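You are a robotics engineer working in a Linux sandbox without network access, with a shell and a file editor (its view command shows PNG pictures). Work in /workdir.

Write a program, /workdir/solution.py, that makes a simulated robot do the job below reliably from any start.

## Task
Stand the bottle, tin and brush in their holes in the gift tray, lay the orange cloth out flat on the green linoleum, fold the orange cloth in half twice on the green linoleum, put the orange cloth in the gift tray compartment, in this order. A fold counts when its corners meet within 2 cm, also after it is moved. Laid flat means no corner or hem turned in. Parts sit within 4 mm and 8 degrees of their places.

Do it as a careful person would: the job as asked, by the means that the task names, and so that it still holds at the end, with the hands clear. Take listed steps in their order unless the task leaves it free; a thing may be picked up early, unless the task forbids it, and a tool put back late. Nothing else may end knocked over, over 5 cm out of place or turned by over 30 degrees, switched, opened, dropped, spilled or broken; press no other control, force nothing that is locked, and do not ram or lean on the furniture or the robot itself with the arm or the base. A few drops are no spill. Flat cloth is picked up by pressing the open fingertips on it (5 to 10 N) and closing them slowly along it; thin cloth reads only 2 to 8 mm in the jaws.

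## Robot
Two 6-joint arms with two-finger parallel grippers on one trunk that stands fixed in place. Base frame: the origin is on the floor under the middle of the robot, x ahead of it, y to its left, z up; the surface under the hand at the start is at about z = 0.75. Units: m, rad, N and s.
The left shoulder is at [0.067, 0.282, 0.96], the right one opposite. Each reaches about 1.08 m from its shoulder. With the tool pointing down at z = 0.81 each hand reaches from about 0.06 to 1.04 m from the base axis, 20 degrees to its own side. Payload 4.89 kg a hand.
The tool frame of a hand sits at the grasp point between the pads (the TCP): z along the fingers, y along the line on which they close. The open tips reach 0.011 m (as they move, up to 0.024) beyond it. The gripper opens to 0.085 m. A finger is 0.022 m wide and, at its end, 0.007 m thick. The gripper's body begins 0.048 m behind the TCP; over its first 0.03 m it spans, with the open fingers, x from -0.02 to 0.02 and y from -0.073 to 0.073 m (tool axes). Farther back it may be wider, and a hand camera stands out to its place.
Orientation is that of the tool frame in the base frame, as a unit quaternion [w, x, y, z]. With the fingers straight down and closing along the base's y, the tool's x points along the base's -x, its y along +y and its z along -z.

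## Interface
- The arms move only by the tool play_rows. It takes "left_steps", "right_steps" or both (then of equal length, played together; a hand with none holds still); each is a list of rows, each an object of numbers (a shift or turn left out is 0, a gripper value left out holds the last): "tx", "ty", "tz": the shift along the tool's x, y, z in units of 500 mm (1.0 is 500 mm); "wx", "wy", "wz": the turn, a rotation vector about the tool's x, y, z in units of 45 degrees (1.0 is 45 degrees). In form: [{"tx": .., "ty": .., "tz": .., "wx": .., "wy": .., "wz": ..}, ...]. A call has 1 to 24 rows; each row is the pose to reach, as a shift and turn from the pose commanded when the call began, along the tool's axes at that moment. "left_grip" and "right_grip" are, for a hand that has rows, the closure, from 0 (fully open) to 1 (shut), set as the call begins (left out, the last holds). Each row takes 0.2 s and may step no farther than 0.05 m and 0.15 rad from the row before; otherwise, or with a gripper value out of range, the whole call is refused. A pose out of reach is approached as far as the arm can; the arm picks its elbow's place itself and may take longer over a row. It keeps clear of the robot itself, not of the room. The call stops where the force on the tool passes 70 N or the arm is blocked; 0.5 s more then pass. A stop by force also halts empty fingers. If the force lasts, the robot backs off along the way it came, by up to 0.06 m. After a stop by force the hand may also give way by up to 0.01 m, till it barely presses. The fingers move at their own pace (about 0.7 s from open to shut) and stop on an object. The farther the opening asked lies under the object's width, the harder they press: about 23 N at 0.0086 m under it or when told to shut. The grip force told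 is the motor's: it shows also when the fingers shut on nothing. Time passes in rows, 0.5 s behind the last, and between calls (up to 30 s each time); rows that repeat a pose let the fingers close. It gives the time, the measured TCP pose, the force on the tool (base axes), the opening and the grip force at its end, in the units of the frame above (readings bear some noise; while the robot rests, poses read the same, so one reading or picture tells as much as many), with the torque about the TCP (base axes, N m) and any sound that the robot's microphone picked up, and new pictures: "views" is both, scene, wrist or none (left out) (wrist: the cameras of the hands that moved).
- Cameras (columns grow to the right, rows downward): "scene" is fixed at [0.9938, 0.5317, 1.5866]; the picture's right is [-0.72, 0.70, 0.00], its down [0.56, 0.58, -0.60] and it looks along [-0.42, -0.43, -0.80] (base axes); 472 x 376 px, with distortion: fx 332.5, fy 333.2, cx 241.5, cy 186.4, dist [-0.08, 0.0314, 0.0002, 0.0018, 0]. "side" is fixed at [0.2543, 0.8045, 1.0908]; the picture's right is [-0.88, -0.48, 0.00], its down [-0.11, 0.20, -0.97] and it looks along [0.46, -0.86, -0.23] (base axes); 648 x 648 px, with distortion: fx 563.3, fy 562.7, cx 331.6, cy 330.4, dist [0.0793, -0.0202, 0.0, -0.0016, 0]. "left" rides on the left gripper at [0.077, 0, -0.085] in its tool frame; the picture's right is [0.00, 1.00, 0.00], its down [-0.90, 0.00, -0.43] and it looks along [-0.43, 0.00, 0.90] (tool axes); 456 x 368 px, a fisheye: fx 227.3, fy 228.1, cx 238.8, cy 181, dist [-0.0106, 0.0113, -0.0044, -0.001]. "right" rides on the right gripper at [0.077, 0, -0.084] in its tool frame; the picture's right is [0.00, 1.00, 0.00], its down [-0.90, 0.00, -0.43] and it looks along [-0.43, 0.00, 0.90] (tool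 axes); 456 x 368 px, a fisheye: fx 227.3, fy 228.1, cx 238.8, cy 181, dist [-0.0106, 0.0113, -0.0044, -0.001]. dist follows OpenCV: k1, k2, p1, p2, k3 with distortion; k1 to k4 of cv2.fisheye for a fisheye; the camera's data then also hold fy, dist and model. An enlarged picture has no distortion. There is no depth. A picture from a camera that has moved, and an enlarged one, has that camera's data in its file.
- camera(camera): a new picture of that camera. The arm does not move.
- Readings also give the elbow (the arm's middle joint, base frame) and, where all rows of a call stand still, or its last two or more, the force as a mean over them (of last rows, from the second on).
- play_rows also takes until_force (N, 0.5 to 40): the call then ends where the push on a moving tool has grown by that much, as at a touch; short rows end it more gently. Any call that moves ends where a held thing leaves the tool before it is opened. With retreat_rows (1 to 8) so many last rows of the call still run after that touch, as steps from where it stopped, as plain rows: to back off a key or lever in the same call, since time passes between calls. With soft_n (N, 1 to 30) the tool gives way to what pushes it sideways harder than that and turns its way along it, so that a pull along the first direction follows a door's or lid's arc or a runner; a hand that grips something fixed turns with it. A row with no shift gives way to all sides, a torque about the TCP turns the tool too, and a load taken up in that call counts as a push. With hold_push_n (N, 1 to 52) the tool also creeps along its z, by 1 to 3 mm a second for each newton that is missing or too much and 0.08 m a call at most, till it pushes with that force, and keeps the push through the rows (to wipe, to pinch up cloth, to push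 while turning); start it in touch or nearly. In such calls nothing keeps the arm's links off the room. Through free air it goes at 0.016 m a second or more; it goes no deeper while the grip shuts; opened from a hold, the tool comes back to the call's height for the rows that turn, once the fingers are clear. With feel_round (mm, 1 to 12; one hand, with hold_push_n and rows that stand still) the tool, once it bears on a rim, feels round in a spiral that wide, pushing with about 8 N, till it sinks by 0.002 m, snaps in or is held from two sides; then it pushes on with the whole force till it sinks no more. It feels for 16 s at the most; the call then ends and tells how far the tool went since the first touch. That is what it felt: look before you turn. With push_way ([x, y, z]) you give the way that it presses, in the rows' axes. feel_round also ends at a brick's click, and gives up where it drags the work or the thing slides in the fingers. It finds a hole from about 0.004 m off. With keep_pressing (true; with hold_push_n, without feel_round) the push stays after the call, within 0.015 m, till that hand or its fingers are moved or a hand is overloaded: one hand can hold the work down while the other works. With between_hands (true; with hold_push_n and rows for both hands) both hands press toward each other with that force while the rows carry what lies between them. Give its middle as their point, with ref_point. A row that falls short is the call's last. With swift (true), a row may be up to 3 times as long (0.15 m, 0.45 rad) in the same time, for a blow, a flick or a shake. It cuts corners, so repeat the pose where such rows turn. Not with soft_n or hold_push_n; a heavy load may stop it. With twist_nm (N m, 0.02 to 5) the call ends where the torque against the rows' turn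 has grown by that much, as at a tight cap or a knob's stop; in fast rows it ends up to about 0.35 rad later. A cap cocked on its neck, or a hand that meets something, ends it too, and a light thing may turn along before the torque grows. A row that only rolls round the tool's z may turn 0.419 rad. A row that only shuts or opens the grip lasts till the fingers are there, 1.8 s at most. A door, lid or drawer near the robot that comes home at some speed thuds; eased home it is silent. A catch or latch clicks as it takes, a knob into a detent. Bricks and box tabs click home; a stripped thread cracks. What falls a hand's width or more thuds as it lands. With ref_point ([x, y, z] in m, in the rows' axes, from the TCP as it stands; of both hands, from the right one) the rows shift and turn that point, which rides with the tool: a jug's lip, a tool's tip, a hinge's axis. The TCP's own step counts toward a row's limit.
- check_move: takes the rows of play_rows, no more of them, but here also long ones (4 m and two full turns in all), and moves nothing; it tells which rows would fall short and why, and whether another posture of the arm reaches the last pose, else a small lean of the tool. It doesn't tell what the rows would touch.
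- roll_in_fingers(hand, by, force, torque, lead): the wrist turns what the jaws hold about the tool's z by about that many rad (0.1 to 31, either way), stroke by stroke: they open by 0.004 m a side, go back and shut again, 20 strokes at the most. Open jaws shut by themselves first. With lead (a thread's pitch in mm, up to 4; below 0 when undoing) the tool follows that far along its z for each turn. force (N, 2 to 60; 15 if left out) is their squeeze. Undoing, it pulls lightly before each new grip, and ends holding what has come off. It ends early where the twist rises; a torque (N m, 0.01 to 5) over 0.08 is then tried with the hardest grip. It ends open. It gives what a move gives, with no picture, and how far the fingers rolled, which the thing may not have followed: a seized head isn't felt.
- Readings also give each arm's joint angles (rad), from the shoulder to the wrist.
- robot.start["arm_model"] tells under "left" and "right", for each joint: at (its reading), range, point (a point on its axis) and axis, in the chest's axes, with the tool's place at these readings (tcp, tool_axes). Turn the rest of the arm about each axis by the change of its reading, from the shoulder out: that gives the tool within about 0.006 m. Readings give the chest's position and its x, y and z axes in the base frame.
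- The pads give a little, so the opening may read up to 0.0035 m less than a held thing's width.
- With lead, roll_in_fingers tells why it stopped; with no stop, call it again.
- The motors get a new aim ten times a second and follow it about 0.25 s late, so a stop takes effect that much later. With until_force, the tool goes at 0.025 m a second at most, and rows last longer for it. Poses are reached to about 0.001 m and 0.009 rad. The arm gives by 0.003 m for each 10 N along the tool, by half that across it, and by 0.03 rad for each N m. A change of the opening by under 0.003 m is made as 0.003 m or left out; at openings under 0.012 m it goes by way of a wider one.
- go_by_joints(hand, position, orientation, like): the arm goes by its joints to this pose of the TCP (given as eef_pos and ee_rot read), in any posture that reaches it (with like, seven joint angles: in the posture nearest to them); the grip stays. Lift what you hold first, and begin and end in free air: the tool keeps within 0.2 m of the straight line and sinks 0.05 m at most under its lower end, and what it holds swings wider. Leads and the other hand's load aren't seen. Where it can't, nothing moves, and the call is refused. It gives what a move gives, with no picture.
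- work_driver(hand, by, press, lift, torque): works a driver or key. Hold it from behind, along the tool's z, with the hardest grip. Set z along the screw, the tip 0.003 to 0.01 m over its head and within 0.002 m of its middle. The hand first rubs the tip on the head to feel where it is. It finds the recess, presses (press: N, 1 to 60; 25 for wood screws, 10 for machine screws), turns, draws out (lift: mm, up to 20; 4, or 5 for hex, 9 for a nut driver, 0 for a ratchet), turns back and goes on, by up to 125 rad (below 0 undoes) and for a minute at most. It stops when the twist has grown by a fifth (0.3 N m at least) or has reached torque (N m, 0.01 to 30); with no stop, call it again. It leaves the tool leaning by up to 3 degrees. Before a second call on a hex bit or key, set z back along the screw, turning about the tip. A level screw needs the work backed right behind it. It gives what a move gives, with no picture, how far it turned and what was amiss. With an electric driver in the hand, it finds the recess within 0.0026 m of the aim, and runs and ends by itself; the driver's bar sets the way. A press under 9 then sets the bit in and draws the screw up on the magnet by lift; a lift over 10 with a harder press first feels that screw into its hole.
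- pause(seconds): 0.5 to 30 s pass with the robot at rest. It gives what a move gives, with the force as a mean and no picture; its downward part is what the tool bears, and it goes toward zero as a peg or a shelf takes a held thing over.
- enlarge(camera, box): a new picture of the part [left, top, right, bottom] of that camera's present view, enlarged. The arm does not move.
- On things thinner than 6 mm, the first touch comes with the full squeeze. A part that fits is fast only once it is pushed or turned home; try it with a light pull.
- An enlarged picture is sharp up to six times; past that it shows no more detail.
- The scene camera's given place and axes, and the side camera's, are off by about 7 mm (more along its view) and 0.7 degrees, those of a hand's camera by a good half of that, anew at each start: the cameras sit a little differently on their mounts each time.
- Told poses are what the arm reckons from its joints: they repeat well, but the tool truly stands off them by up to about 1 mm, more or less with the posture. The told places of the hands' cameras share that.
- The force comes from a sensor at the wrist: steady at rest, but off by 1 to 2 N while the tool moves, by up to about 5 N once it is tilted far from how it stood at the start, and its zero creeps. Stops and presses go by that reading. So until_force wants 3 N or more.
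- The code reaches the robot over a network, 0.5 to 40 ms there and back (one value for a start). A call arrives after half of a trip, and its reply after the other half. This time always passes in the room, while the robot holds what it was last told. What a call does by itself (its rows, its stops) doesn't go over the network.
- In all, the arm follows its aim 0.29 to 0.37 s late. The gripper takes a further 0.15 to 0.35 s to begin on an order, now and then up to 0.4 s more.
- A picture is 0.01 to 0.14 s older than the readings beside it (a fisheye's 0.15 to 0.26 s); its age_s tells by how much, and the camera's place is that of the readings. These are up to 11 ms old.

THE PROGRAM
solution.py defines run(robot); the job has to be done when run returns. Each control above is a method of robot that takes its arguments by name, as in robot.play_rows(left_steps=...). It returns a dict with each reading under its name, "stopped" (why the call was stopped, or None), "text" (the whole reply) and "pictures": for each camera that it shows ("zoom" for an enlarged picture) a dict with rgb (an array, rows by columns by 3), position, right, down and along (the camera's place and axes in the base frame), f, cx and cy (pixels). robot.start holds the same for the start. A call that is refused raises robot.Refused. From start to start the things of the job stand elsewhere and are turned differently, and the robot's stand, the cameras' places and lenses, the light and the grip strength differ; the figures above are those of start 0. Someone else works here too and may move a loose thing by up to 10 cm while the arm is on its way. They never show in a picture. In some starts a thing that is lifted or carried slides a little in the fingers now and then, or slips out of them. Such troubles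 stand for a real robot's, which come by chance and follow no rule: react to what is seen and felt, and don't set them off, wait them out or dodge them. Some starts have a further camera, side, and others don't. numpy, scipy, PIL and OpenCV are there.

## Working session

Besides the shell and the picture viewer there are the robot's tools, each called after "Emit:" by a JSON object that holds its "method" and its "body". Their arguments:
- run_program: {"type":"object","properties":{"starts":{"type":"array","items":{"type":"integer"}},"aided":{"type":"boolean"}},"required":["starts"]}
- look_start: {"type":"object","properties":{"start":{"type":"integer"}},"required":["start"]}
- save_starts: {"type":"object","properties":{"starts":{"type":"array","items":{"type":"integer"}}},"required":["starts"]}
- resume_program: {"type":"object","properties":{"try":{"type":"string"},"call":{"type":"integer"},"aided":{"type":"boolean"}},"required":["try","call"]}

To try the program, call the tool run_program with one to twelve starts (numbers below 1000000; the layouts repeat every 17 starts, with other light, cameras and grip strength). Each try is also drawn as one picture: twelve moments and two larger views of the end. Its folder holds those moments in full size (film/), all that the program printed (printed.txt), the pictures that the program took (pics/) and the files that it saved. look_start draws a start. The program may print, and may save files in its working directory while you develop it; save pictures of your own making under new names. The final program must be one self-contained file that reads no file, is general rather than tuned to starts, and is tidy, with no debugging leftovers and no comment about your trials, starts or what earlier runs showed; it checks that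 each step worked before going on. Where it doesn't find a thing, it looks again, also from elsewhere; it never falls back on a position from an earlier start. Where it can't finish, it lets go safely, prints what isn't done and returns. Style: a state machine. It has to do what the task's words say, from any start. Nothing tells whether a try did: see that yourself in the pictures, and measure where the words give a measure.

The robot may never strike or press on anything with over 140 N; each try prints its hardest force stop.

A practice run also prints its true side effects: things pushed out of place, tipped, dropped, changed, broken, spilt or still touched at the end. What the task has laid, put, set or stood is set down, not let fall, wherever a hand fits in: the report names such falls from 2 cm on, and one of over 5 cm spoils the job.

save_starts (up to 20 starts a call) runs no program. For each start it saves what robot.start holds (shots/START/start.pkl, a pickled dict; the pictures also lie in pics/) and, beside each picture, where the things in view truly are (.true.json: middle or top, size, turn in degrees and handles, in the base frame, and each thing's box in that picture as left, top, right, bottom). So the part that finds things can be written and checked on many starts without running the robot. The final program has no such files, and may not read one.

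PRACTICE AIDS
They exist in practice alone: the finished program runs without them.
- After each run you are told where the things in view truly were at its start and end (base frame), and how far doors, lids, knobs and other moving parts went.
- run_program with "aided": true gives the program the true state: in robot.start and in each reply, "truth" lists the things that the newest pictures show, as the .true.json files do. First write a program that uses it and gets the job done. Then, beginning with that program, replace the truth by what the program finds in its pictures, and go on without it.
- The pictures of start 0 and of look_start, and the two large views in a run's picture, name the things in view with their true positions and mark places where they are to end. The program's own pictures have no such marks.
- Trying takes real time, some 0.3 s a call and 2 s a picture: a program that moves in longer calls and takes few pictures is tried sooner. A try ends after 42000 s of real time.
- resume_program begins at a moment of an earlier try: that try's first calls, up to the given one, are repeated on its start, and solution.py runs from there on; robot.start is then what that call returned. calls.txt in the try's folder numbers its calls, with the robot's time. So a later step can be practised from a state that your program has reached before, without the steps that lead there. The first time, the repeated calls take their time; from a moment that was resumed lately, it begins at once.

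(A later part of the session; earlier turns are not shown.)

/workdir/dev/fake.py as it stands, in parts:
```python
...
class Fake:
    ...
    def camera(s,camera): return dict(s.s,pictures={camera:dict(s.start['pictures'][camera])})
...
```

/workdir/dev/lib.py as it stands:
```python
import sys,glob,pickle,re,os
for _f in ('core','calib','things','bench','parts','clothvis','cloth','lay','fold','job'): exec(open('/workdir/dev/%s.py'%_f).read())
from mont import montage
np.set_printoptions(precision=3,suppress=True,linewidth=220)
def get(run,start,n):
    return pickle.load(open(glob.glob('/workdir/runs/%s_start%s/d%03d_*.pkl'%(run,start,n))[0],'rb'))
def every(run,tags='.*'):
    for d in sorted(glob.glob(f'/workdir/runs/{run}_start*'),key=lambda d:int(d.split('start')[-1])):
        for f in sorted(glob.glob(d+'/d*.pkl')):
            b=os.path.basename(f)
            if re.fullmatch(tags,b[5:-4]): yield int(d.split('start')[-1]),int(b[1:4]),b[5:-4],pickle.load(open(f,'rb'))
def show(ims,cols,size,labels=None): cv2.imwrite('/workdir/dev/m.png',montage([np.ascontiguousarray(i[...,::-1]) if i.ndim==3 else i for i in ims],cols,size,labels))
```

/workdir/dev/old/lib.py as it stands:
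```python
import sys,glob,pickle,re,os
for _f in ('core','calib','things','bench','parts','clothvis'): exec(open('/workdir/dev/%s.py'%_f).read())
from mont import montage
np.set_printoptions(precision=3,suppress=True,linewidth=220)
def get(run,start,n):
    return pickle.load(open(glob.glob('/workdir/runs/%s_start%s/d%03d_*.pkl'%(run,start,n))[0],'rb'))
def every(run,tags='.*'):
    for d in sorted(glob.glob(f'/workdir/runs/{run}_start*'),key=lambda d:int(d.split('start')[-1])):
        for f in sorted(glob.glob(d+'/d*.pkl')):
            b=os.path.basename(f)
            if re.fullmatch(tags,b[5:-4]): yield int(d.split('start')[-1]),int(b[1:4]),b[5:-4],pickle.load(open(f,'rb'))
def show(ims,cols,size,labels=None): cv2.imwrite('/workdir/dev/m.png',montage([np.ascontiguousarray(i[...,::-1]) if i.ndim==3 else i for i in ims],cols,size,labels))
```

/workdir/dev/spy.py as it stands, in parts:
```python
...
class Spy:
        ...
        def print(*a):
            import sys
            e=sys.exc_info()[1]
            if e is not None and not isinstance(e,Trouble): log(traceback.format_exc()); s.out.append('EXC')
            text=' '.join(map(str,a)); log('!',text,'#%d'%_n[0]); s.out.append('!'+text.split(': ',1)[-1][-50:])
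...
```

```bash
cd /workdir; cat dev/parts.py
```

```text
# ---------------------------------------------------------------- the tray and its parts

# Height, depth of the hole, height of the finger tips in the grasp, and the grasps: (turn against the thing, width).
PARTS = {
    "bottle": dict(height=0.089, depth=0.022, tips=0.030, grasps=[(0, 0.035)]),
    "tin": dict(height=0.03, depth=0.012, tips=0.016, grasps=[(0, 0.05)]),
    "brush": dict(height=0.04, depth=0.018, tips=0.024, grasps=[(0, 0.028), (np.pi / 2, 0.06)]),
}
# Of a fallen part: its width, the height at which the pads take it, and the turns after which it lies the same.
FALLEN = {
    "lying bottle": (0.035, 0.0175, [0]), "lying tin": (0.05, 0.025, [0]), "lying brush": (0.06, 0.017, [0]),
    "upturned tin": (0.05, 0.016, range(0, 360, 30)), "upturned brush": (0.06, 0.016, [0, 180]),
}
LEANING, STEEP = (-0.8, -0.95, -1.1, 0.75, 0.6, 0.45), (0.01, -0.01, 0.2, -0.2, 0.4, -0.4)
TRAY_FLOOR = TABLE + 0.005
HOVER = 0.014

Grasp = namedtuple("Grasp", "name turn width pitch")


class Tray:
    """Stands the parts in the gift tray and slides it about, all with the right hand."""

    def __init__(self, bench):
        self.bench, self.arms, self.eyes, self.things = bench, bench.arms, bench.eyes, bench.things
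        self.filled, self.bottomed = [], {}
        self.grasp = self.load = None
        self.shifted = np.zeros(2)

    def seat(self, name, tray=None):
        tray = tray or self.things["tray"]
        return Pose(tray.world(HOLES[name][0]), tray.yaw, TRAY_TOP - PARTS[name]["depth"])

    def next_part(self):
        return next((name for name in PARTS if name not in self.filled), None)

    def _note(self, tray):
        self.things.update({name: self.seat(name, tray) for name in self.filled}, tray=tray)

    def _sight(self):
        """The tray's pose near the known one, as the right hand's camera shows it now, and how well that fits."""
        held = self.grasp and self.grasp.name
        skins = [skin(name, self.things[name]) for name in PARTS if name in self.things and name != held]
        if held:
            skins.append(placed(self.load, self.arms.pos("right"), self.arms.rot("right")))
        return fit_edges("tray", hidden(self.eyes.wide("right"), skins), self.things["tray"], (0.008, 0.004, 0.002))

    def _confirm(self):
        pose, score = self._sight()
        if score < 0.36 or norm(pose.xy - self.things["tray"].xy) > 0.008:
            raise Trouble("the tray is no longer where it was")

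    def _look_down(self, xy, z, yaw=None):
        yaw = np.clip(yaw_of(self.arms.rot("right")) if yaw is None else yaw, -1.5, 1.5)
        over = self.bench.overhead("right", xy, z + 0.18, yaw)
        self.bench.travel(FULL_OPENING, right=over, left=self.bench.parked("left"))

    def find(self, name=None):
        """Measures the tray's pose from above; from over a part's hole, with the hand turned as for setting it in."""
        for lost in [False] * ("tray" in self.things) + [True]:
            if lost:
                self.bench.seek("tray")
                self._note(self.things["tray"])
            if name:
                seat, grasp = self.seat(name), Grasp(name, *PARTS[name]["grasps"][0], 0)
                self._look_down(seat.xy, seat.base + PARTS[name]["height"], self._setting_yaw(grasp)[1])
            else:
                self._look_down(self.things["tray"].xy, TRAY_TOP + 0.09)
            pose, score = self._sight()
            if score > 0.5:
                return self._note(pose)

    # ---- parts

    def _level(self, name, xy):
        """The level on which a part at this place stands."""
        local = self.things["tray"].local(xy)
        if norm(local - HOLES[name][0]) < 0.005:
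            return self.seat(name).base
        if outside(local, COMPARTMENT[1], COMPARTMENT[0]) < 0:
            return TRAY_FLOOR
        return TRAY_TOP if outside(local, TRAY_HALF) < 0 else TABLE

    def measure(self, name):
        """Looks straight down on a part for its exact pose."""
        bench = self.bench
        if name not in self.things:
            bench.seek(name)
        for misses in range(5):
            guess, top = self.things[name], PARTS[name]["height"]
            guess.base = self._level(name, guess.xy)
            yaw = None if guess.fall or guess.base != TABLE else self._plan(name)[1]
            self._look_down(guess.xy, guess.base + top, yaw)
            pic = self.eyes.close("right", guess.xy, 0.075 if guess.fall else 0.055, guess.base + top)
            if bench.spot(name, [pic], guess.xy, 0.025, guess.base, 0.3):
                pose, score = self.things[name], 1
                if not pose.fall:
                    pose, score = fit_edges(name, pic, pose, (0.003, 0.0015))
                self.things[name], pose.fit = pose, score
                settled = self._level(name, pose.xy) == guess.base or misses > 0 and guess.base > TRAY_FLOOR
                if score > 0.42 and settled and norm(pose.xy - guess.xy) < 0.022:
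                    return pose
                if misses < 2:
                    continue
            if misses > 1 or not bench.spot(name, [self.eyes.wide("right")], guess.xy, 0.15):
                bench.seek(name, 3 if misses > 1 else 1)
        raise Trouble(f"the {name} does not show clearly")

    def measure_free(self, name):
        """Measures a part; one that lies where the hand has no room to take it is first drawn out."""
        for _ in range(4):
            pose = self.measure(name)
            balls, out = skin(name, pose), self._way_out(name, pose)
            if out is None:
                return pose
            top = at(balls[:, :2].mean(0) - 0.006 * out, balls[:, 2].max())
            self._drag(top, 0.032 * out, self._around(name, pose))
            pose.xy = pose.xy + 0.024 * out
        return self.measure(name)

    def _way_out(self, name, pose):
        """The way in which a part has to be drawn to give the hand room; None if it has room."""
        def room(shift):
            moved = Pose(pose.xy + shift, pose.yaw, TABLE, pose.fall)
            return min(self._fallen_grasp(name, moved, STEEP)[0], moved.xy[0] - self.bench.edge - 0.04,
                       clearance(skin(name, moved), self._around(name, moved)))

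        tray = self.things["tray"]
        gap = -outside(tray.local(skin(name, pose)), COMPARTMENT[1], COMPARTMENT[0]).max()
        if pose.base == TRAY_FLOOR and gap < 0.02 and (pose.fall or name) != "bottle":
            return unit(tray.world(COMPARTMENT[0]) - pose.xy)
        if pose.base == TABLE and pose.fall and self._fallen_grasp(name, pose, STEEP)[0] < 0:
            return max(way(np.arange(8) * np.pi / 4).T, key=lambda out: room(0.025 * out) + room(0.05 * out))
        return None

    def _drag(self, top, shift, around):
        """Presses lightly on the top of a part and slides or rolls it along."""
        def pose(rot, rise):
            """The pose with the lowest edge of the finger tips this far over the top."""
            return by_tips(top + UP * rise + 0.011 * np.sign(rot[2, 0]) * rot[:, 0], rot)

        def worth(rot):
            pos = pose(rot, 0)[0]
            room = min(self.bench.room("right", pos + at(went, 0), rot, 0, around) for went in (0 * shift, shift))
            return min(room, 0.012) - 0.01 * abs(rot[2, 0])

        arms, yaws = self.arms, wrap(heading(shift) + np.array([0, np.pi / 2]), np.pi)
        rot = max((tool(yaw, pitch) for yaw in yaws for pitch in (0, 0.2, -0.2, 0.4, -0.4)), key=worth)
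        self.bench.travel(0, right=pose(rot, 0.025))
        arms.go(dict(right=pose(rot, -0.006)), step=0.004, until_force=3)
        pressed = arms.pos("right") - UP * 0.0012
        arms.go(dict(right=(pressed, None)), dict(right=(pressed + at(shift, 0), None)), step=0.005, rest=1)
        self.bench.lift_off(["right"], 0.04)

    @staticmethod
    def _hold(grasp, pose, yaw):
        """The tool's pose in a grasp of the part."""
        rot = tool(yaw, grasp.pitch)
        pad = at(pose.xy, pose.base + PARTS[grasp.name]["tips"] + 0.007 + 0.009 * abs(grasp.pitch))
        return pad - rot[:, 2] * (tip_reach(grasp.width) - 0.007), rot

    def _best_yaw(self, grasp, pose, spare, things):
        yaws = np.arange(-1.8, 1.81, 0.3)
        if grasp.name == "brush":
            yaws = [y for y in wrap(pose.yaw + grasp.turn + np.array([0, np.pi])) if abs(y) < 2.2]

        def worth(yaw):
            pos, rot = self._hold(grasp, pose, yaw)
            reach = self.arms.spare_reach("right", pos + UP * 0.05, rot)
            return min(self.bench.room("right", pos, rot, grasp.width + spare, things), 2 * reach) - 0.001 * abs(yaw)

        return max((worth(yaw), yaw) for yaw in yaws)

    def _setting_yaw(self, grasp):
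        return self._best_yaw(grasp, self.seat(grasp.name), 0.012, self.bench.others(grasp.name, "tray"))

    def _around(self, name, pose):
        """The things that may be in the way of taking a part at this pose."""
        return self.bench.others(name, *["tray"] * (pose.base != TABLE))

    def _plan(self, name):
        """The roomiest grasp for taking a part and setting it in, and the tool's yaw at the part."""
        pose, plans = self.things[name], []
        for pitch in (0, 0.15, -0.15, 0.3, 0.45):
            for rank, (turn, width) in enumerate(PARTS[name]["grasps"]):
                grasp = Grasp(name, turn, width, pitch)
                take = self._best_yaw(grasp, pose, 0.024, self._around(name, pose))
                give = self._setting_yaw(grasp)
                plans.append((min(take[0], give[0]) - 0.02 * abs(pitch) - 0.004 * rank, grasp, take[1]))
            if max(plans)[0] > 0.011:
                break
        return max(plans)[1:]

    def take(self, name):
        grasp, yaw = self._plan(name)
        self._seize(grasp, *self._hold(grasp, self.things[name], yaw))

    def _seize(self, grasp, pos, rot):
        """Comes down on a part, if it is still there, and closes the fingers on it."""
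        arms, name, pose = self.arms, grasp.name, self.things[grasp.name]
        balls = skin(name, pose)
        above = at(pos, balls[:, 2].max() + 0.015 + tip_reach(grasp.width))
        self.bench.travel(min(grasp.width + 0.024, FULL_OPENING), right=(above, rot))
        still, score = locate(pose.fall or name, [self.eyes.wide("right")], pose.xy, 0.025, pose.base, 0.001)
        if score < 0.26 or norm(still.xy - pose.xy) > (0.022 if name == "brush" or pose.fall else 0.007):
            raise Trouble(f"the {name} has been moved")
        self.bench.move(dict(right=(pos, rot)), step=0.02, until_force=6)
        arms.grip(["right"], grasp.width - 0.012)
        if abs(arms.opening("right") - grasp.width) > 0.005:
            raise Trouble(f"the {name} is not in the fingers")
        self.grasp, self.load = grasp, np.c_[(balls[:, :3] - arms.pos("right")) @ arms.rot("right"), balls[:, 3]]

    def _fallen_grasp(self, name, pose, pitches):
        """The roomiest grasp of a fallen part, the nearer to the first pitch the better: room, pitch, yaw and place."""
        (width, pad, turns), around, options = FALLEN[pose.fall], self._around(name, pose), []
        for turn in np.radians(turns):
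            for pitch in pitches:
                yaw = wrap(pose.yaw + turn + np.pi * (pitch > 0))
                rot = tool(yaw, pitch)
                pos = at(pose.xy, pose.base + pad) - rot[:, 2] * (tip_reach(width) - 0.007)
                room = min(self.bench.room("right", pos, rot, width + 0.024, around),
                           2 * self.arms.spare_reach("right", pos + UP * 0.05, rot), 0.012) - (abs(yaw) > 2.3)
                worth = room - 0.01 * abs(abs(pitch) - abs(pitches[0])) - 0.001 * abs(yaw)
                options.append((worth, len(options), room, pitch, yaw, pos))
        return max(options)[2:]

    def turn_over(self, name):
        """Takes a fallen part with a leaning hand, turns it a quarter turn toward standing and sets it down. Where
        the hand has no room to lean, it only moves the part to a place where it has."""
        pose = self.things[name]
        room, pitch, yaw, pos = self._fallen_grasp(name, pose, LEANING)
        cramped = room < 0.003
        if cramped:
            _, pitch, yaw, pos = self._fallen_grasp(name, pose, STEEP)
        self._seize(Grasp(name, 0, FALLEN[pose.fall][0], pitch), pos, tool(yaw, pitch))
        self.bench.move(dict(right=(pos + UP * 0.05, None)), step=0.025)

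        def roomy(xy, rot):
            moved = Pose(xy, pose.yaw + yaw_of(rot) - yaw, TABLE, pose.fall)
            return not cramped or self._fallen_grasp(name, moved, LEANING)[0] > 0.01

        landing = pitch if cramped else pitch - np.sign(pitch) * np.pi / 2
        self._put_down([tool(turned, landing) for turned in np.linspace(-1.5, 1.5, 7)], roomy)

    def _carry(self, pos, rot):
        self.bench.move(*self.bench.route("right", pos, rot, load=self.load, ignore=[self.grasp.name]), step=0.025)

    def set_in(self):
        """Carries the part in the fingers to its hole and lowers it in, feeling for the hole if it meets the rim."""
        arms, grasp, name = self.arms, self.grasp, self.grasp.name
        depth = PARTS[name]["depth"]
        pos, rot = self._hold(grasp, self.seat(name), self._setting_yaw(grasp)[1])
        self._carry(pos + UP * (depth + HOVER), rot)
        self._confirm()
        arms.go(dict(right=(pos - UP * 0.01, rot)), step=0.004, until_force=4)
        touch = arms.pos("right")[2]
        if touch > pos[2] + 0.7 * depth:
            arms.grip(["right"], None, 3, hold_push_n=9, feel_round=5, push_way=[float(v) for v in rot.T @ -UP])
            if arms.pos("right")[2] > max(pos[2] + 0.7 * depth, touch - 0.005):
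                raise Trouble(f"the {name} does not go into its hole")
        self.bottomed[name] = abs(arms.pos("right")[2] - pos[2]) < 0.004
        self._leave(self.seat(name))

    def _leave(self, pose):
        """Opens the fingers on the part, which now has this pose, and lifts them clear of it."""
        arms, name, width, self.grasp = self.arms, self.grasp.name, self.grasp.width, None
        arms.grip(["right"], width + 0.012)
        self.things[name] = pose
        self.bench.lift_off(["right"], pose.base + PARTS[name]["height"] + 0.02 - arms.tips("right")[2])

    def _put_down(self, rots, suits=lambda xy, rot: True):
        """Sets the held part down in the nearest free place on the table that suits, at one of these orientations."""
        arms, grasp, things = self.arms, self.grasp, self.bench.others(self.grasp.name)
        here, options = placed(self.load, arms.pos("right"), arms.rot("right"))[:, :2].mean(0), []
        for rot in rots:
            balls = placed(self.load, 0, rot)
            for shift in lattice([(-0.16, 0.16)] * 2, 0.033):
                pos = at(here + shift - balls[:, :2].mean(0), TABLE - balls[:, 2].min())
                room = min(self.bench.room("right", pos, rot, grasp.width + 0.024, things),
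                           clearance(balls + (*pos, 0), things) - 0.015, here[0] + shift[0] - self.bench.edge - 0.05,
                           2 * arms.spare_reach("right", pos + UP * 0.06, rot))
                worth = room - 0.02 * norm(shift) - 0.001 * norm(turn_between(arms.rot("right"), rot))
                options.append((worth, len(options), here + shift, rot, pos))
        ranked = [option[2:] for option in sorted(options, reverse=True)[:120]]
        xy, rot, pos = next((option for option in ranked if suits(*option[:2])), ranked[0])
        self._carry(pos + UP * 0.025, rot)
        arms.go(dict(right=(pos - UP * 0.02, rot)), step=0.005, until_force=4)
        self._leave(Pose(xy))

    def take_out(self, name):
        """Puts a part that sits badly on the tray back on the table, where it can be taken squarely."""
        self.take(name)
        self.bench.lift_off(["right"], 0.036)
        self._put_down([self.arms.rot("right")])

    def let_go(self):
        """Puts down a part that is still in the fingers."""
        arms, grasp = self.arms, self.grasp
        if not grasp:
            return
        balls = placed(self.load, arms.pos("right"), arms.rot("right"))
        if arms.opening("right") < grasp.width - 0.006:
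            self.things[grasp.name], self.grasp = Pose(balls[:, :2].mean(0)), None
            return
        self.bench.lift_off(["right"], max(0, TRAY_TOP + HOVER - balls[:, 2].min()))
        if self.bench.spot("tray", [self.eyes.wide("right")], self.things["tray"].xy, 0.14):
            self._note(self.things["tray"])
        self._put_down([arms.rot("right")])

    def stands(self, name):
        """Looks whether the part stands in its hole; one that is tilted in it shows a top of the wrong shape."""
        self.find(name)
        self.filled = [other for other in self.filled if other != name]
        self.things[name] = seat = self.seat(name)
        pose = self.measure(name)
        square = name != "brush" or abs(wrap(pose.yaw - seat.yaw, np.pi)) < 0.12
        if not pose.fall and square and norm(pose.xy - seat.xy) < 0.004 and (pose.fit > 0.85 or self.bottomed[name]):
            self.filled.append(name)
            self.things[name] = self.seat(name)
        return name in self.filled

    # ---- sliding the tray

    def solids(self, tray):
        """The tray at a pose, and the parts that stand in it."""
        return dict({name: self.seat(name, tray) for name in self.filled}, tray=tray)

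    def lack_of_reach(self, tray, middles):
        return max(0, 0.012 - min(self.arms.spare_reach("right", at(tray.world(m), 0.85), tool()) for m in middles))

    def free_shift(self, fault):
        """The shortest free slide after which the tray's pose has no fault; failing that, the one with the least."""
        tray, things = self.things["tray"], self.bench.others("tray", *self.filled)
        rim_balls = skin("tray", tray)[::2]
        need = min(0.015, clearance(rim_balls, things) - 0.002)
        best = (fault(tray), np.zeros(2))
        for angle in np.radians(range(0, 360, 10)):
            for length in np.arange(0.01, 0.26, 0.01):
                shift = way(angle) * length
                balls = rim_balls + (*shift, 0, 0)
                near_edge = balls[:, 0].min() < self.bench.lino[0] - LINO
                if 0.05 * length > best[0] or near_edge or clearance(balls, things) < need:
                    break
                cost = fault(Pose(tray.xy + shift, tray.yaw)) + 0.05 * length
                if cost < best[0]:
                    best = (cost, shift)
        return best[1]

    def slide(self, shift):
        """Takes the tray by a wall of its compartment and slides it over the table."""
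        arms, tray, opening = self.arms, self.things["tray"], 0.034
        points, normals = rim(np.add(COMPARTMENT[1], 0.003), COMPARTMENT[0], 0.02)
        options, fixed = [], self.bench.others("tray", *self.filled)
        for point, normal in zip(points, normals):
            if normal[1] >= 0 and abs(across(normal) @ (point - COMPARTMENT[0])) < 0.07:
                for pitch in (0, 0.25, -0.25):
                    rot, xy = tool(wrap(heading(normal @ tray.axes) - np.pi / 2, np.pi), pitch), tray.world(point)
                    pos = at(xy, TABLE + 0.016) - rot[:, 2] * tip_reach(0)
                    room = min(self.bench.room("right", pos + UP * 0.04, rot, opening, {}),
                               self.bench.room("right", pos, rot, opening, self.bench.others("tray")),
                               self.bench.room("right", pos + at(shift, 0), rot, opening, fixed))
                    lever = abs(across(unit(shift)) @ (xy - tray.xy))
                    options.append((room - 0.1 * lever - 0.01 * abs(pitch), len(options), point, rot))
        point, rot = max(options)[2:]
        wall = lambda z: by_tips(at(tray.world(point), z), rot)
        self.bench.travel(opening, right=wall(TRAY_TOP + 0.05), left=self.bench.parked("left"))
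        self._confirm()
        self.bench.move(dict(right=wall(TRAY_TOP + 0.008)))
        self.bench.move(dict(right=wall(TABLE + 0.016)), step=0.01, until_force=8)
        arms.grip(["right"], 0)
        if not 0.002 < arms.opening("right") < 0.011:
            raise Trouble("the tray's wall is not in the fingers")
        start = arms.pos("right")
        arms.go(dict(right=(start + at(shift, 0), None)), step=0.014)
        went = (arms.pos("right") - start)[:2]
        self._note(Pose(tray.xy + went, tray.yaw))
        self.shifted += went
        arms.grip(["right"], 0.026)
        self.bench.lift_off(["right"], 0.08)
        self.find()
        self.shifted += self.things["tray"].xy - tray.xy - went
```

```bash
cd /workdir/dev; cat t56.py; cat devutil.py | head -60; cat mk.sh; ls ../runs/047_start139/pics | head -90 | tr '\n' ' '
```

```text
import sys
from lib import *
# t56.py RUN START first last : montage of the pictures of a try
run,st,a,b=sys.argv[1:5]; fs=[f for f in sorted(glob.glob(f'/workdir/runs/{run}_start{st}/pics/*.png')) if int(a)<=int(os.path.basename(f).split('_')[0])<=int(b)]
show([cv2.imread(f)[...,::-1] for f in fs],5,320,[os.path.basename(f)[:-4] for f in fs])
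np.set_printoptions(precision=4,suppress=True,linewidth=200)
_L=np.array([[0.5717, 0.3119], [0.5701, 0.2628], [0.5339, 0.1709], [0.5731, 0.3537], [0.5213, 0.2053], [0.659, 0.3645], [0.5023, 0.2487], [0.5265, 0.3383], [0.5378, 0.1563], [0.5463, 0.1248], [0.523, 0.2002], [0.5354, 0.166], [0.5997, 0.2222], [0.5335, 0.1715], [0.5541, 0.083], [0.5757, 0.2309], [0.5512, 0.1]])
def layout(s): return int(np.argmin(np.linalg.norm(_L-np.array(s['left_eef_pos'][:2]),axis=1)))
def show(A,h,tag):
    r=A.last; print(tag,r['time'],A.pos(h),'F',r[h+'_force'],'w',r[h+'_width'],r[h+'_grasp_force'])
def cl(r):
    c=thing(r,'orange cloth')
    if c: print('   cloth',c['own_corners'],c['lies_open'],c['top_z'])
    return c
def closure(w): return float(np.clip(1-w/0.0853,0,1))
def pinch(A,h,p,yaw,w=0.06,pitch=0.,f=7,dw=0.02,R=None):
    R=tool(yaw,pitch) if R is None else R
    zt=R[:,2]
    base=np.array([p[0],p[1],0.751])
    A.move(**{h:(base-zt*0.02+[0,0,0.07],R)},grip=closure(w))
    A.move(**{h:(base-zt*0.02+[0,0,0.012],R)})
    A.move(**{h:(base-zt*0.02+[0,0,-0.015],R)},step=0.004,until_force=4)
    for ww in np.arange(w-dw,-dw+0.001,-dw):
        r=A.grip(h,closure(ww),2,hold_push_n=f)
    show(A,h,'pinched')
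def top(A,h,c,H=0.36,yaw=0,box=(110,40,370,300)):
    R=tool(yaw,-0.2)
    cam=np.array([c[0],c[1],0.75+H])-Rot.from_euler('z',yaw).apply([0.11,0,0])
    A.move(**{h:(cam-R@np.array([0.077,0,-0.085]),R)},grip=0)
    r=A.call('enlarge',camera=h,box=list(box)); 
    return cl(r),r['pictures']['zoom']
def Rz(a): return Rot.from_euler('z',a).as_matrix()
def lean(yaw,way,a):
    """tool turned by yaw, then the fingers swung by a toward the horizontal direction way"""
    return Rot.from_rotvec(-a*np.array([-np.sin(way),np.cos(way),0])).as_matrix()@tool(yaw)
#!/bin/bash
cd /workdir/dev; cat core.py calib.py things.py bench.py parts.py clothvis.py cloth.py lay.py fold.py job.py "$@" > ../solution.py; python3 -m py_compile ../solution.py; python3 -m pyflakes ../solution.py 2>/dev/null | head
000_left.json 000_left.png 000_right.json 000_right.png 000_scene.json 000_scene.png 000_side.json 000_side.png 001_scene.json 001_scene.png 002_left.json 002_left.png 003_right.json 003_right.png 005_left.json 005_left.png 006_zoom.json 006_zoom.png 007_right.json 007_right.png 008_zoom.json 008_zoom.png 010_left.json 010_left.png 012_zoom.json 012_zoom.png 013_right.json 013_right.png 014_zoom.json 014_zoom.png 016_left.json 016_left.png 017_zoom.json 017_zoom.png 018_right.json 018_right.png 019_zoom.json 019_zoom.png 022_zoom.json 022_zoom.png 024_right.json 024_right.png 027_right.json 027_right.png 034_right.json 034_right.png 037_right.json 037_right.png 039_right.json 039_right.png 042_right.json 042_right.png 051_right.json 051_right.png 054_right.json 054_right.png 056_zoom.json 056_zoom.png 058_right.json 058_right.png 064_right.json 064_right.png 070_right.json 070_right.png 072_zoom.json 072_zoom.png 075_right.json 075_right.png 077_zoom.json 077_zoom.png 079_right.json 079_right.png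 085_right.json 085_right.png 091_right.json 091_right.png 093_zoom.json 093_zoom.png 095_right.json 095_right.png 098_zoom.json 098_zoom.png 100_right.json 100_right.png 106_right.json 106_right.png 112_right.json 112_right.png 114_zoom.json 114_zoom.png 
```

```bash
cd /workdir/dev; cat job.py; cat bench.py
```

```text
# ---------------------------------------------------------------- the job

class State(Enum):
    """The steps of the job: what each has to bring about, and how often it may be entered."""
    SURVEY = ("finding the things", 3)
    SET_UPRIGHT = ("standing a fallen part up", 12)
    STAND_PARTS = ("standing the parts in their holes", 30)
    MAKE_ROOM = ("clearing the linoleum", 8)
    LAY_FLAT = ("laying the cloth out flat", 70)
    FOLD_ONCE = ("the first fold", 10)
    FOLD_TWICE = ("the second fold", 6)
    STOW = ("putting the cloth in the compartment", 5)
    TIDY_UP = ("putting the tray back and checking it", 8)
    DONE = ("done", 0)


class Job:
    """Each state's method does a step, checks it and gives the next state; after trouble the hands let go and the
    state is entered again."""

    def __init__(self, robot):
        self.robot, self.bench = robot, Bench(robot)
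        self.tray, self.cloth = Tray(self.bench), Cloth(self.bench)
        self.spreader, self.folder = Spreader(self.cloth), Folder(self.cloth)
        self.sheet, self.stowed = None, False

    def run(self):
        state, visits = State.SURVEY, Counter()
        while state is not State.DONE and visits[state] < state.value[1]:
            visits[state] += 1
            try:
                state = getattr(self, state.name.lower())()
            except Exception as trouble:
                print(f"Trouble with {state.value[0]}: {trouble}.")
                self.let_go()
        self.withdraw()
        if state is not State.DONE:
            steps = list(State)
            print("Not done: " + ", ".join(step.value[0] for step in steps[steps.index(state):-1]) + ".")

    def let_go(self):
        self.sheet = None
        for action in (self.tray.let_go, self.cloth.let_go, self.raise_hands):
            try:
                action()
            except Exception as trouble:
                print(f"Trouble with letting go: {trouble}.")

    def raise_hands(self):
        arms = self.bench.arms
        for hand in HANDS:
            if arms.pos(hand)[2] < TABLE + 0.12 and not self.tray.grasp:
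                arms.grip([hand], min(arms.opening(hand) + 0.016, FULL_OPENING))
                if arms.pos(hand)[2] < TABLE + 0.03 and arms.rot(hand)[2, 2] > -0.5:
                    arms.go({hand: (arms.pos(hand) - at(unit(arms.rot(hand)[:2, 2]), 0) * 0.05, None)})
                self.bench.lift_off([hand], TABLE + 0.14 - arms.pos(hand)[2])
            if arms.spare_reach(hand, arms.pos(hand), arms.rot(hand)) < 0.01:
                arms.go({hand: (arms.pos(hand) + at(arms.homeward(hand, arms.pos(hand)) * 0.05, 0.01), None)})

    def withdraw(self):
        try:
            if self.bench.lino is not None:
                self.bench.travel(**{h: self.bench.parked(h) for h in HANDS})
        except (Trouble, self.robot.Refused) as trouble:
            print(f"Trouble with withdrawing: {trouble}.")

    def view_cloth(self):
        """The newest view of the cloth, if untouched since; else a new one, with all of it on the table."""
        sheet, self.sheet = self.sheet or self.cloth.look(), None
        if sheet.line[:, 0].min() < self.bench.edge + 0.002:
            self.cloth.shove(sheet, AHEAD * 0.06)
            sheet = self.cloth.look()
        return sheet

    def survey(self):
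        self.bench.find_lino()
        self.bench.survey()
        self.bench.find_edge()
        return State.STAND_PARTS

    def set_upright(self):
        name = self.tray.next_part()
        if self.tray.measure_free(name).fall:
            self.tray.turn_over(name)
        return State.STAND_PARTS

    def stand_parts(self):
        tray, name = self.tray, self.tray.next_part()
        if name is None:
            return State.TIDY_UP if self.stowed else State.MAKE_ROOM
        tray.find(name)
        short = lambda pose: tray.lack_of_reach(pose, [middle for middle, _ in HOLES.values()])
        if short(self.bench.things["tray"]) > 0.008 and tray.free_shift(short).any():
            tray.slide(tray.free_shift(short))
            tray.find(name)
        pose = tray.measure_free(name)
        if pose.fall:
            return State.SET_UPRIGHT
        if pose.base > TRAY_FLOOR:
            tray.take_out(name)
            return State.STAND_PARTS
        tray.take(name)
        tray.set_in()
        if not tray.stands(name):
            raise Trouble(f"the {name} does not stand in its hole")
        return State.STAND_PARTS

    def make_room(self):
        tray, needed = self.tray, self.folder.needed_room()

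        def fault(pose):
            return max(0, -clearance(needed, tray.solids(pose))) + 0.3 * tray.lack_of_reach(pose, [COMPARTMENT[0]])

        tray.find()
        for _ in range(2):
            shift = tray.free_shift(fault)
            if fault(self.bench.things["tray"]) > 0.005 and norm(shift) > 0.015:
                tray.slide(shift)
        return State.LAY_FLAT

    def lay_flat(self):
        sheet = self.view_cloth()
        if self.spreader.lies_flat(sheet):
            self.sheet = sheet
            self.spreader.tried.clear()
            return State.FOLD_ONCE
        self.spreader.improve(sheet)
        return State.LAY_FLAT

    def fold_once(self):
        sheet = self.view_cloth()
        if not sheet.is_flat(0.014):
            return State.LAY_FLAT
        if self.spreader.quarters_due:
            # On the far side, the corners that the fingers have bent up will point into the folds.
            self.spreader.turn(sheet, self.spreader.quarters_due)
            return State.FOLD_ONCE
        self.folder.fold(sheet, 0)
        self.sheet = self.cloth.look()
        return State.FOLD_TWICE

    def fold_twice(self):
        sheet = self.view_cloth()
        if not sheet.is_folded(CLOTH, CLOTH / 2):
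            self.sheet = sheet
            return State.LAY_FLAT
        self.folder.fold(sheet, 3 if sheet.sides[0] < sheet.sides[1] else 0)
        self.sheet = self.cloth.look()
        return State.STOW

    def stow(self):
        sheet, things = self.view_cloth(), self.bench.things
        if not sheet.is_folded(CLOTH / 2, CLOTH / 2):
            return State.MAKE_ROOM
        if self.cloth.on_tray(sheet):
            return State.TIDY_UP
        things["stack"] = self.folder.corner_to_edge(sheet)
        try:
            self.bring_back(lambda pose: max(0, 0.006 - self.folder.way_in(dict(things, **self.tray.solids(pose)))[0]))
        finally:
            stack = things.pop("stack")
        self.folder.scoop_corner(stack.xy[1])
        self.folder.lay_in()
        return State.TIDY_UP

    def bring_back(self, fault):
        """Slides the tray back to where it stood, or as near to that as its pose there has no fault."""
        tray = self.tray
        tray.find()
        for _ in range(2):
            home = self.bench.things["tray"].xy - tray.shifted
            shift = tray.free_shift(lambda pose: 0.3 * norm(pose.xy - home) + fault(pose))
            if norm(shift) > 0.025:
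                tray.slide(shift)

    def tidy_up(self):
        things, middle, size = self.bench.things, *COMPARTMENT
        self.bring_back(lambda pose: 0)
        try:
            sheet = self.cloth.view("right", things["tray"].world(middle), 0.15, TRAY_FLOOR + 0.008)
        except NotSeen:
            return State.STOW
        self.stowed = sheet.is_folded(CLOTH / 2, CLOTH / 2, 0.015) and self.cloth.on_tray(sheet)
        if not self.stowed:
            return State.STOW
        if outside(things["tray"].local(sheet.line), size, middle).max() > -0.002:
            self.cloth.glide(sheet.middle, things["tray"].world(middle), opening=0.05, level=TRAY_FLOOR)
            return State.TIDY_UP
        return State.DONE if all(self.tray.stands(name) for name in PARTS) else State.STAND_PARTS


def run(robot):
    Job(robot).run()


# ---------------------------------------------------------------- the work place

class Trouble(Exception):
    """A step did not work out."""


class NotSeen(Trouble):
    """A thing is not in the picture."""


class Bench:
    """What stands where, and how the hands get about without touching it."""

    def __init__(self, robot):
        self.arms = Arms(robot)
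        self.eyes = Eyes(self.arms)
        self.lino = self.edge = None
        self.things = {}

    def on_lino(self, x, y):
        return self.lino + (x, y)

    def others(self, *names):
        return {name: pose for name, pose in self.things.items() if name not in names}

    def room(self, hand, pos, rot, opening, things):
        """How well a pose keeps clear of things and within reach, in metres up to 0.02."""
        spare = self.arms.spare_reach(hand, pos, rot)
        return min(0.02, 2 * spare, clearance(self.arms.body(hand, pos, rot, opening), things))

    def overhead(self, hand, xy, height, yaw=0.0, opening=FULL_OPENING):
        """A pose with the hand's camera at this height, as nearly over xy as reach and room allow."""
        home = self.arms.homeward(hand, xy)
        options = [(0.1 * short + 0.1 * rise + 0.003 * abs(turn), short, rise, turn)
                   for short in np.arange(0, 0.5, 0.02) for rise in (0, 0.06, 0.15)
                   for turn in (0, 0.5, -0.5, 1, -1) if abs(yaw + turn) < 2]
        for _, short, rise, turn in sorted(options):
            rot = tool(yaw + turn)
            pos = at(xy + home * short, height + rise) - rot @ self.eyes.mount[hand]["position"]
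            if self.arms.spare_reach(hand, pos, rot) > 0.01 and self.room(hand, pos, rot, opening, self.things) > 0.015:
                return pos, rot
        raise Trouble("there is no room to look from")

    def route(self, hand, pos, rot, opening=None, load=None, ignore=()):
        """Stops that take a hand to a pose as low as keeps clear of things; a load (balls in the tool's axes)
        goes round tall things rather than over them."""
        start, turned = self.arms.pos(hand), self.arms.rot(hand)
        things, opening = self.others(*ignore), max(self.arms.opening(hand), opening or 0)

        def gap(p, r):
            least = clearance(self.arms.body(hand, p, r, opening), things)
            return least if load is None else min(least, clearance(placed(load, p, r), things) + 0.008)

        def spare(poses):
            return min(self.arms.spare_reach(hand, *pose) for pose in poses)

        low, high = sorted((start[2], pos[2]))
        levels = [low] * (load is None) + [high + rise for rise in (0, 0.015, 0.03, 0.05, 0.08, 0.12, 0.18, 0.26)]
        detours = [(0.5, 0, 0.5)]
        if load is not None:
            detours = [(share, side, part) for side in (0, 0.04, -0.04, 0.08, -0.08, 0.13, -0.13)
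                       for share in (0.5, 0.15, 0.85) for part in (0.5, 0, 1)]
        aside, turn = at(across(unit((pos - start)[:2])), 0), turn_between(turned, rot)
        for level in levels:
            first, last = (at(start, max(start[2], level)), turned), (at(pos, max(pos[2], level)), rot)
            ends = [(p, max(gap(p, r), 0.002) - 0.002) for p, r in (first, last)]
            for share, side, part in detours:
                via = (first[0] + (last[0] - first[0]) * share + aside * side, turned @ spin(turn * part))
                for _ in range(8):
                    poses = between(first, via) + between(via, last)
                    if spare(poses) > min(0.006, spare([first, last]) - 0.002):
                        break
                    via = (via[0] + at(self.arms.homeward(hand, via[0]), 0) * 0.02, via[1])
                if all(gap(p, r) >= min(0.018, *(least + 0.2 * norm(p - end) for end, least in ends))
                       for p, r in poses):
                    return [{hand: leg} for leg in (first, via, last, (pos, rot))]
        raise Trouble(f"there is no free way for the {hand} hand")

    def travel(self, opening=None, **goals):
        """Takes empty hands to their poses, at the same time."""
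        if not goals:
            return
        routes = [self.route(hand, *goal, opening) for hand, goal in goals.items()]
        stops = [{h: leg for stop in legs for h, leg in stop.items()} for legs in zip(*routes)]
        self.move(*stops, step=0.08, opening=opening, swift=True)

    def move(self, *stops, **options):
        """A move that nothing is meant to stop."""
        reply = self.arms.go(*stops, **options)
        if reply.get("stopped"):
            raise Trouble("a move was stopped: " + str(reply["stopped"]))
        for hand in set(HANDS) & set(stops[-1]):
            if norm(self.arms.pos(hand) - stops[-1][hand][0]) > 0.012:
                raise Trouble(f"the {hand} hand fell short of its place")

    def lift_off(self, hands, height):
        """Raises hands that may still brush against something."""
        goals = {h: (self.arms.pos(h) + UP * height, None) for h in hands}
        for _ in range(3):
            if not self.arms.go(goals).get("stopped"):
                break

    def parked(self, hand):
        return at(self.on_lino(-0.2, 0.42 if hand == "left" else -0.3), 1.05), tool()

    def find_lino(self):
        pics = []
        for camera in ("scene", *HANDS):
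            pic = self.eyes.wide(camera)
            pic["lino"] = self.eyes.tint[camera] = lino_tint(pic, (0.75, 0.0), (0.25, 0.45))
            pics += [pic] * bool(pic["lino"][0] < -0.08)
        pose, score = locate("lino", pics, (0.75, 0.0), (0.25, 0.4), cell=0.005) if pics else (None, 0)
        if score < 0.2:
            raise Trouble("the linoleum is not to be seen")
        self.lino = pose.xy

    def survey(self):
        """Looks the table over at three turns of the hands, puts their cameras right and notes what stands where."""
        centres = dict(left=self.on_lino(-0.02, 0.24), right=self.on_lino(-0.04, -0.34))
        wide, close = {h: [] for h in HANDS}, {h: [] for h in HANDS}
        self.eyes.fix = {h: np.zeros(6) for h in HANDS}
        first = -1 if yaw_of(self.arms.rot("right")) < 0 else 1
        for yaw, aside, z in ((1.3 * first, 0.06, 1.09), (0, -0.08, 1.14), (-1.3 * first, 0.0, 1.07)):
            self.travel(FULL_OPENING, left=(at(centres["left"] + (0, aside / 2), z - 0.07), tool(yaw)),
                        right=(at(centres["right"] + (0, aside), z), tool(yaw)))
            for hand in HANDS:
                wide[hand].append(self.eyes.wide(hand))
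                close[hand].append(self.eyes.close(hand, centres[hand], 0.18))
        for hand in HANDS:
            self.eyes.fix[hand], marks = mount_error(close[hand], centres[hand], 0.2)
            if marks < 25:
                raise Trouble(f"the {hand} camera shows too few marks on the table")
            self.eyes.tint[hand] = np.median([lino_tint(pic, self.lino, 0.17) for pic in wide[hand]], 0)
            wide[hand] = [dict(remounted(pic, self.eyes.fix[hand]), lino=self.eyes.tint[hand]) for pic in wide[hand]]
        fits = [fit_edges("lino", pic, Pose(self.lino), (0.04, 0.015, 0.004))[0] for pic in wide["left"]]
        self.lino = np.median([pose.xy for pose in fits], 0)
        for name, pics in (("chair", wide["right"]), ("scrap", wide["right"])):
            pose, score = locate(name, pics, self.on_lino(0.05, -0.55), (0.3, 0.3), cell=0.005)
            if score > 0.3:
                self.things[name] = pose
        for name in ("tray", *HOLES):
            self.spot(name, wide["right"], self.on_lino(0.05, -0.3), (0.27, 0.4))

    def spot(self, name, pics, centre, half, base=TABLE, least=0.4):
        """Notes a thing's pose, standing or fallen, if the pictures show it."""
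        if name == "tray":
            pose, _ = locate(name, pics, centre, half, cell=0.005)
            fits = [fit_edges(name, pic, guess, (0.015, 0.007, 0.003)) for pic in pics for guess in look_alikes(pose)]
            turned = lambda pose: name in self.things and abs(wrap(pose.yaw - self.things[name].yaw)) > np.pi / 4
            pose, score = max(((pose, score - 0.2 * turned(pose)) for pose, score in fits), key=lambda fit: fit[1])
        else:
            off_table = max(0, self.lino[0] - LINO - 0.02 - centre[0] + np.ravel(half)[0]) * AHEAD / 2
            cell = 0.001 if np.max(half) < 0.05 else 0.002
            field = (centre + off_table, np.maximum(half - off_table, 0.01), base, cell)
            pose, score = locate(name, pics, *field)
            for fall in FALLS[name] * (score < 0.7):
                fallen, fit = locate(fall, pics, *field)
                if fit > max(score + 0.05, 0.5):
                    pose, score = Pose(fallen.xy, fallen.yaw, base, fall), fit - 0.05
        if score > least:
            self.things[name] = pose
        return score > least

    def seek(self, name, views=1):
        """Looks for a thing from one place after another, beginning where it was last seen; from so many at least."""
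        places = [self.on_lino(x, y) for x, y in ((-0.08, -0.3), (0.1, -0.2), (-0.08, -0.1), (0.08, -0.45),
                                                  (-0.1, -0.5), (0, 0.1))]
        if name in self.things:
            places.insert(0, self.things[name].xy - (0.04, 0))
        pics = []
        for xy in places:
            self.travel(FULL_OPENING, right=self.overhead("right", xy, 1.14), left=self.parked("left"))
            pics.append(self.eyes.wide("right"))
            middle = np.mean(places[:len(pics)][-views:], 0)
            if len(pics) >= views and self.spot(name, pics[-views:], middle, 0.25):
                return
        raise Trouble(f"the {name} is not to be seen")

    def find_edge(self):
        """Measures where the table ends in front of the linoleum."""
        centre, half = self.on_lino(-LINO - 0.04, 0.04), (0.06, 0.12)
        self.travel(FULL_OPENING, left=self.overhead("left", centre + (0.04, 0), 1.05), right=self.parked("right"))
        pic = self.eyes.close("left", centre, half)
        plan = Plan(pic, centre, half, TABLE, 0.0005)
        image = plan.redraw(tints(pic["rgb"], 0.7)) @ np.array([2, 2, 1], np.float32)
        rise, x = np.abs(np.median(image[6:] - image[:-6], 1)), plan.xy[3:-3, 0, 0]
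        rise[x > self.lino[0] - LINO - 0.007] = 0
        if rise.max() < 0.08:
            raise Trouble("the table's edge is not to be seen")
        self.edge = float(x[(rise > 0.6 * rise.max()) & (rise == ndimage.maximum_filter1d(rise, 13))].max())
```

```bash
cd /workdir; cat > solution.py <<'EOF'
def run(robot):
    s = robot.start
    print(s["time"], s["right_eef_pos"], s["right_force"], s["right_width"])
    robot.camera(camera="right")
    robot.camera(camera="scene")
EOF
```

```text
(no output)
```

Emit:
{"method": "resume_program", "body": {"try": "047_start139", "call": 24}}

```text
start 139: the program ran to its end; ended at 23 s after 2 calls; force stops 0; side effects: none; picture: runs/048_start139/film.png
truly, at the start (base frame, m): oak gift tray middle [0.831, -0.155, 0.765], turned 76.0 degrees; oil bottle middle [0.584, -0.274, 0.794], turned -34.0 degrees; beeswax tin middle [0.6, -0.101, 0.765], turned -102.0 degrees; wax brush middle [0.573, -0.195, 0.77], turned 106.0 degrees; orange cloth middle [0.765, 0.367, 0.769], its own corners [[0.683, 0.302, 0.751], [0.753, 0.35, 0.751], [0.79, 0.477, 0.751], [0.797, 0.303, 0.751]], 22% lying open; green linoleum top [0.74, 0.12, 0.75], turned -90.0 degrees; gift tray compartment top [0.799, -0.147, 0.755], turned 76.0 degrees; walnut finial middle [0.72, -0.48, 0.993], turned -90.0 degrees; crest rail middle [0.72, -0.54, 0.968], turned -90.0 degrees; chair spindle middle [0.72, -0.51, 0.904], turned -90.0 degrees; chair spindle middle [0.72, -0.54, 0.904], turned -90.0 degrees; doll chair middle [0.67, -0.54, 0.871], turned -90.0 degrees; walnut finial middle [0.72, -0.6, 0.993], turned -90.0 degrees; chair spindle middle [0.72, -0.57, 0.904], turned -90.0 degrees
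truly, at the end (base frame, m): oak gift tray middle [0.831, -0.155, 0.765], turned 76.0 degrees; oil bottle middle [0.584, -0.274, 0.794], turned -34.0 degrees; beeswax tin middle [0.6, -0.101, 0.765], turned -102.0 degrees; wax brush middle [0.573, -0.195, 0.77], turned 106.0 degrees; orange cloth middle [0.765, 0.367, 0.769], its own corners [[0.683, 0.302, 0.751], [0.753, 0.35, 0.751], [0.79, 0.477, 0.751], [0.797, 0.303, 0.751]], 22% lying open; green linoleum top [0.74, 0.12, 0.75], turned -90.0 degrees; gift tray compartment top [0.799, -0.147, 0.755], turned 76.0 degrees; scrap tray middle [0.91, -0.37, 0.765], turned -90.0 degrees; walnut finial middle [0.72, -0.48, 0.993], turned -90.0 degrees; doll chair middle [0.67, -0.54, 0.871], turned -90.0 degrees; chair spindle middle [0.72, -0.54, 0.904], turned -90.0 degrees; crest rail middle [0.72, -0.54, 0.968], turned -90.0 degrees; chair spindle middle [0.72, -0.57, 0.904], turned -90.0 degrees
23.2 [0.6942, -0.1602, 0.8546] [0.2, 0.3, -0.8] 0.0341
```

Emit:
{"method": "resume_program", "body": {"try": "047_start139", "call": 25}}

```text
start 139: the program ran to its end; ended at 25 s after 2 calls; force stops 0; side effects: none; picture: runs/049_start139/film.png
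truly, at the start (base frame, m): oak gift tray middle [0.831, -0.155, 0.765], turned 76.0 degrees; oil bottle middle [0.584, -0.274, 0.794], turned -34.0 degrees; beeswax tin middle [0.6, -0.101, 0.765], turned -102.0 degrees; wax brush middle [0.573, -0.195, 0.77], turned 106.0 degrees; orange cloth middle [0.765, 0.367, 0.769], its own corners [[0.683, 0.302, 0.751], [0.753, 0.35, 0.751], [0.79, 0.477, 0.751], [0.797, 0.303, 0.751]], 22% lying open; green linoleum top [0.74, 0.12, 0.75], turned -90.0 degrees; gift tray compartment top [0.799, -0.147, 0.755], turned 76.0 degrees; walnut finial middle [0.72, -0.48, 0.993], turned -90.0 degrees; crest rail middle [0.72, -0.54, 0.968], turned -90.0 degrees; chair spindle middle [0.72, -0.51, 0.904], turned -90.0 degrees; chair spindle middle [0.72, -0.54, 0.904], turned -90.0 degrees; doll chair middle [0.67, -0.54, 0.871], turned -90.0 degrees; walnut finial middle [0.72, -0.6, 0.993], turned -90.0 degrees; chair spindle middle [0.72, -0.57, 0.904], turned -90.0 degrees
truly, at the end (base frame, m): oak gift tray middle [0.86, -0.093, 0.765], turned 76.0 degrees; oil bottle middle [0.584, -0.274, 0.794], turned -34.0 degrees; beeswax tin middle [0.6, -0.101, 0.765], turned -102.0 degrees; wax brush middle [0.573, -0.195, 0.77], turned 106.0 degrees; orange cloth middle [0.765, 0.367, 0.769], its own corners [[0.683, 0.302, 0.751], [0.753, 0.35, 0.751], [0.79, 0.477, 0.751], [0.797, 0.303, 0.751]], 22% lying open; green linoleum top [0.74, 0.12, 0.75], turned -90.0 degrees; gift tray compartment top [0.828, -0.085, 0.755], turned 76.0 degrees; scrap tray middle [0.91, -0.37, 0.765], turned -90.0 degrees; walnut finial middle [0.72, -0.48, 0.993], turned -90.0 degrees; doll chair middle [0.67, -0.54, 0.871], turned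 -90.0 degrees; chair spindle middle [0.72, -0.54, 0.904], turned -90.0 degrees; crest rail middle [0.72, -0.54, 0.968], turned -90.0 degrees; chair spindle middle [0.72, -0.57, 0.904], turned -90.0 degrees
25.0 [0.6951, -0.1601, 0.8125] [1.3, 1.0, 0.0] 0.0341
```

Emit:
{"method": "resume_program", "body": {"try": "047_start139", "call": 26}}

```text
start 139: the program ran to its end; ended at 27 s after 2 calls; force stops 0; side effects: care tray is still touched; picture: runs/050_start139/film.png
truly, at the start (base frame, m): oak gift tray middle [0.831, -0.155, 0.765], turned 76.0 degrees; oil bottle middle [0.584, -0.274, 0.794], turned -34.0 degrees; beeswax tin middle [0.6, -0.101, 0.765], turned -102.0 degrees; wax brush middle [0.573, -0.195, 0.77], turned 106.0 degrees; orange cloth middle [0.765, 0.367, 0.769], its own corners [[0.683, 0.302, 0.751], [0.753, 0.35, 0.751], [0.79, 0.477, 0.751], [0.797, 0.303, 0.751]], 22% lying open; green linoleum top [0.74, 0.12, 0.75], turned -90.0 degrees; gift tray compartment top [0.799, -0.147, 0.755], turned 76.0 degrees; walnut finial middle [0.72, -0.48, 0.993], turned -90.0 degrees; crest rail middle [0.72, -0.54, 0.968], turned -90.0 degrees; chair spindle middle [0.72, -0.51, 0.904], turned -90.0 degrees; chair spindle middle [0.72, -0.54, 0.904], turned -90.0 degrees; doll chair middle [0.67, -0.54, 0.871], turned -90.0 degrees; walnut finial middle [0.72, -0.6, 0.993], turned -90.0 degrees; chair spindle middle [0.72, -0.57, 0.904], turned -90.0 degrees
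truly, at the end (base frame, m): oak gift tray middle [0.86, -0.093, 0.765], turned 76.0 degrees; oil bottle middle [0.584, -0.274, 0.794], turned -34.0 degrees; beeswax tin middle [0.6, -0.101, 0.765], turned -102.0 degrees; wax brush middle [0.573, -0.195, 0.77], turned 106.0 degrees; orange cloth middle [0.765, 0.367, 0.769], its own corners [[0.683, 0.302, 0.751], [0.753, 0.35, 0.751], [0.79, 0.477, 0.751], [0.797, 0.303, 0.751]], 22% lying open; green linoleum top [0.74, 0.12, 0.75], turned -90.0 degrees; gift tray compartment top [0.828, -0.085, 0.755], turned 76.0 degrees; scrap tray middle [0.91, -0.37, 0.765], turned -90.0 degrees; walnut finial middle [0.72, -0.48, 0.993], turned -90.0 degrees; doll chair middle [0.67, -0.54, 0.871], turned -90.0 degrees; chair spindle middle [0.72, -0.54, 0.904], turned -90.0 degrees; crest rail middle [0.72, -0.54, 0.968], turned -90.0 degrees; chair spindle middle [0.72, -0.57, 0.904], turned -90.0 degrees
26.4 [0.6955, -0.1608, 0.8031] [-0.2, 1.1, 2.0] 0.0341
```

```bash
cd /workdir/dev; ./mk.sh; md5sum ../solution.py
```

```text
0088af86c29f501d7a78bb35a03d9e40  ../solution.py
```

```bash
cd /workdir/dev; export PYTHONPATH=$PYTHONPATH:/workdir/dev:/workdir; cat ../runs/047_start138/printed.txt; ls ../runs/047_start138/pics/*.png | xargs -n1 basename | tr '\n' ' '; tail -2 ../runs/047_start138/calls.txt
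```

```text
000_left.png 000_right.png 000_scene.png 000_side.png 001_scene.png 002_left.png 003_right.png 005_left.png 006_zoom.png 007_right.png 008_zoom.png 010_left.png 011_zoom.png 012_right.png 013_zoom.png 016_left.png 017_zoom.png 018_right.png 019_zoom.png 022_zoom.png 024_right.png 026_right.png 029_right.png 031_zoom.png 034_right.png 039_right.png 045_right.png 047_zoom.png 050_right.png 052_zoom.png 054_right.png 060_right.png 066_right.png 068_zoom.png 070_right.png 073_zoom.png 075_right.png 080_right.png 086_right.png 089_zoom.png 091_right.png 093_zoom.png 104_zoom.png 132_zoom.png 161_zoom.png 163_zoom.png 165_zoom.png 173_zoom.png 175_zoom.png 191_zoom.png 217_zoom.png 219_zoom.png 227_zoom.png 252_zoom.png 277_zoom.png 287_zoom.png 297_zoom.png 299_zoom.png 307_zoom.png 318_zoom.png 329_zoom.png 331_zoom.png 339_zoom.png 350_zoom.png 357_zoom.png 366_zoom.png 377_zoom.png 387_zoom.png 389_zoom.png 398_zoom.png 406_zoom.png 414_zoom.png 422_left.png 423_right.png 429_zoom.png 437_zoom.png 444_zoom.png 451_left.png 452_right.png 458_zoom.png 467_zoom.png 474_right.png 490_right.png 492_zoom.png 494_right.png 496_zoom.png 498_right.png 500_zoom.png 502_right.png 504_zoom.png 455 702.7 s enlarge
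456 705.4 s play_rows
```

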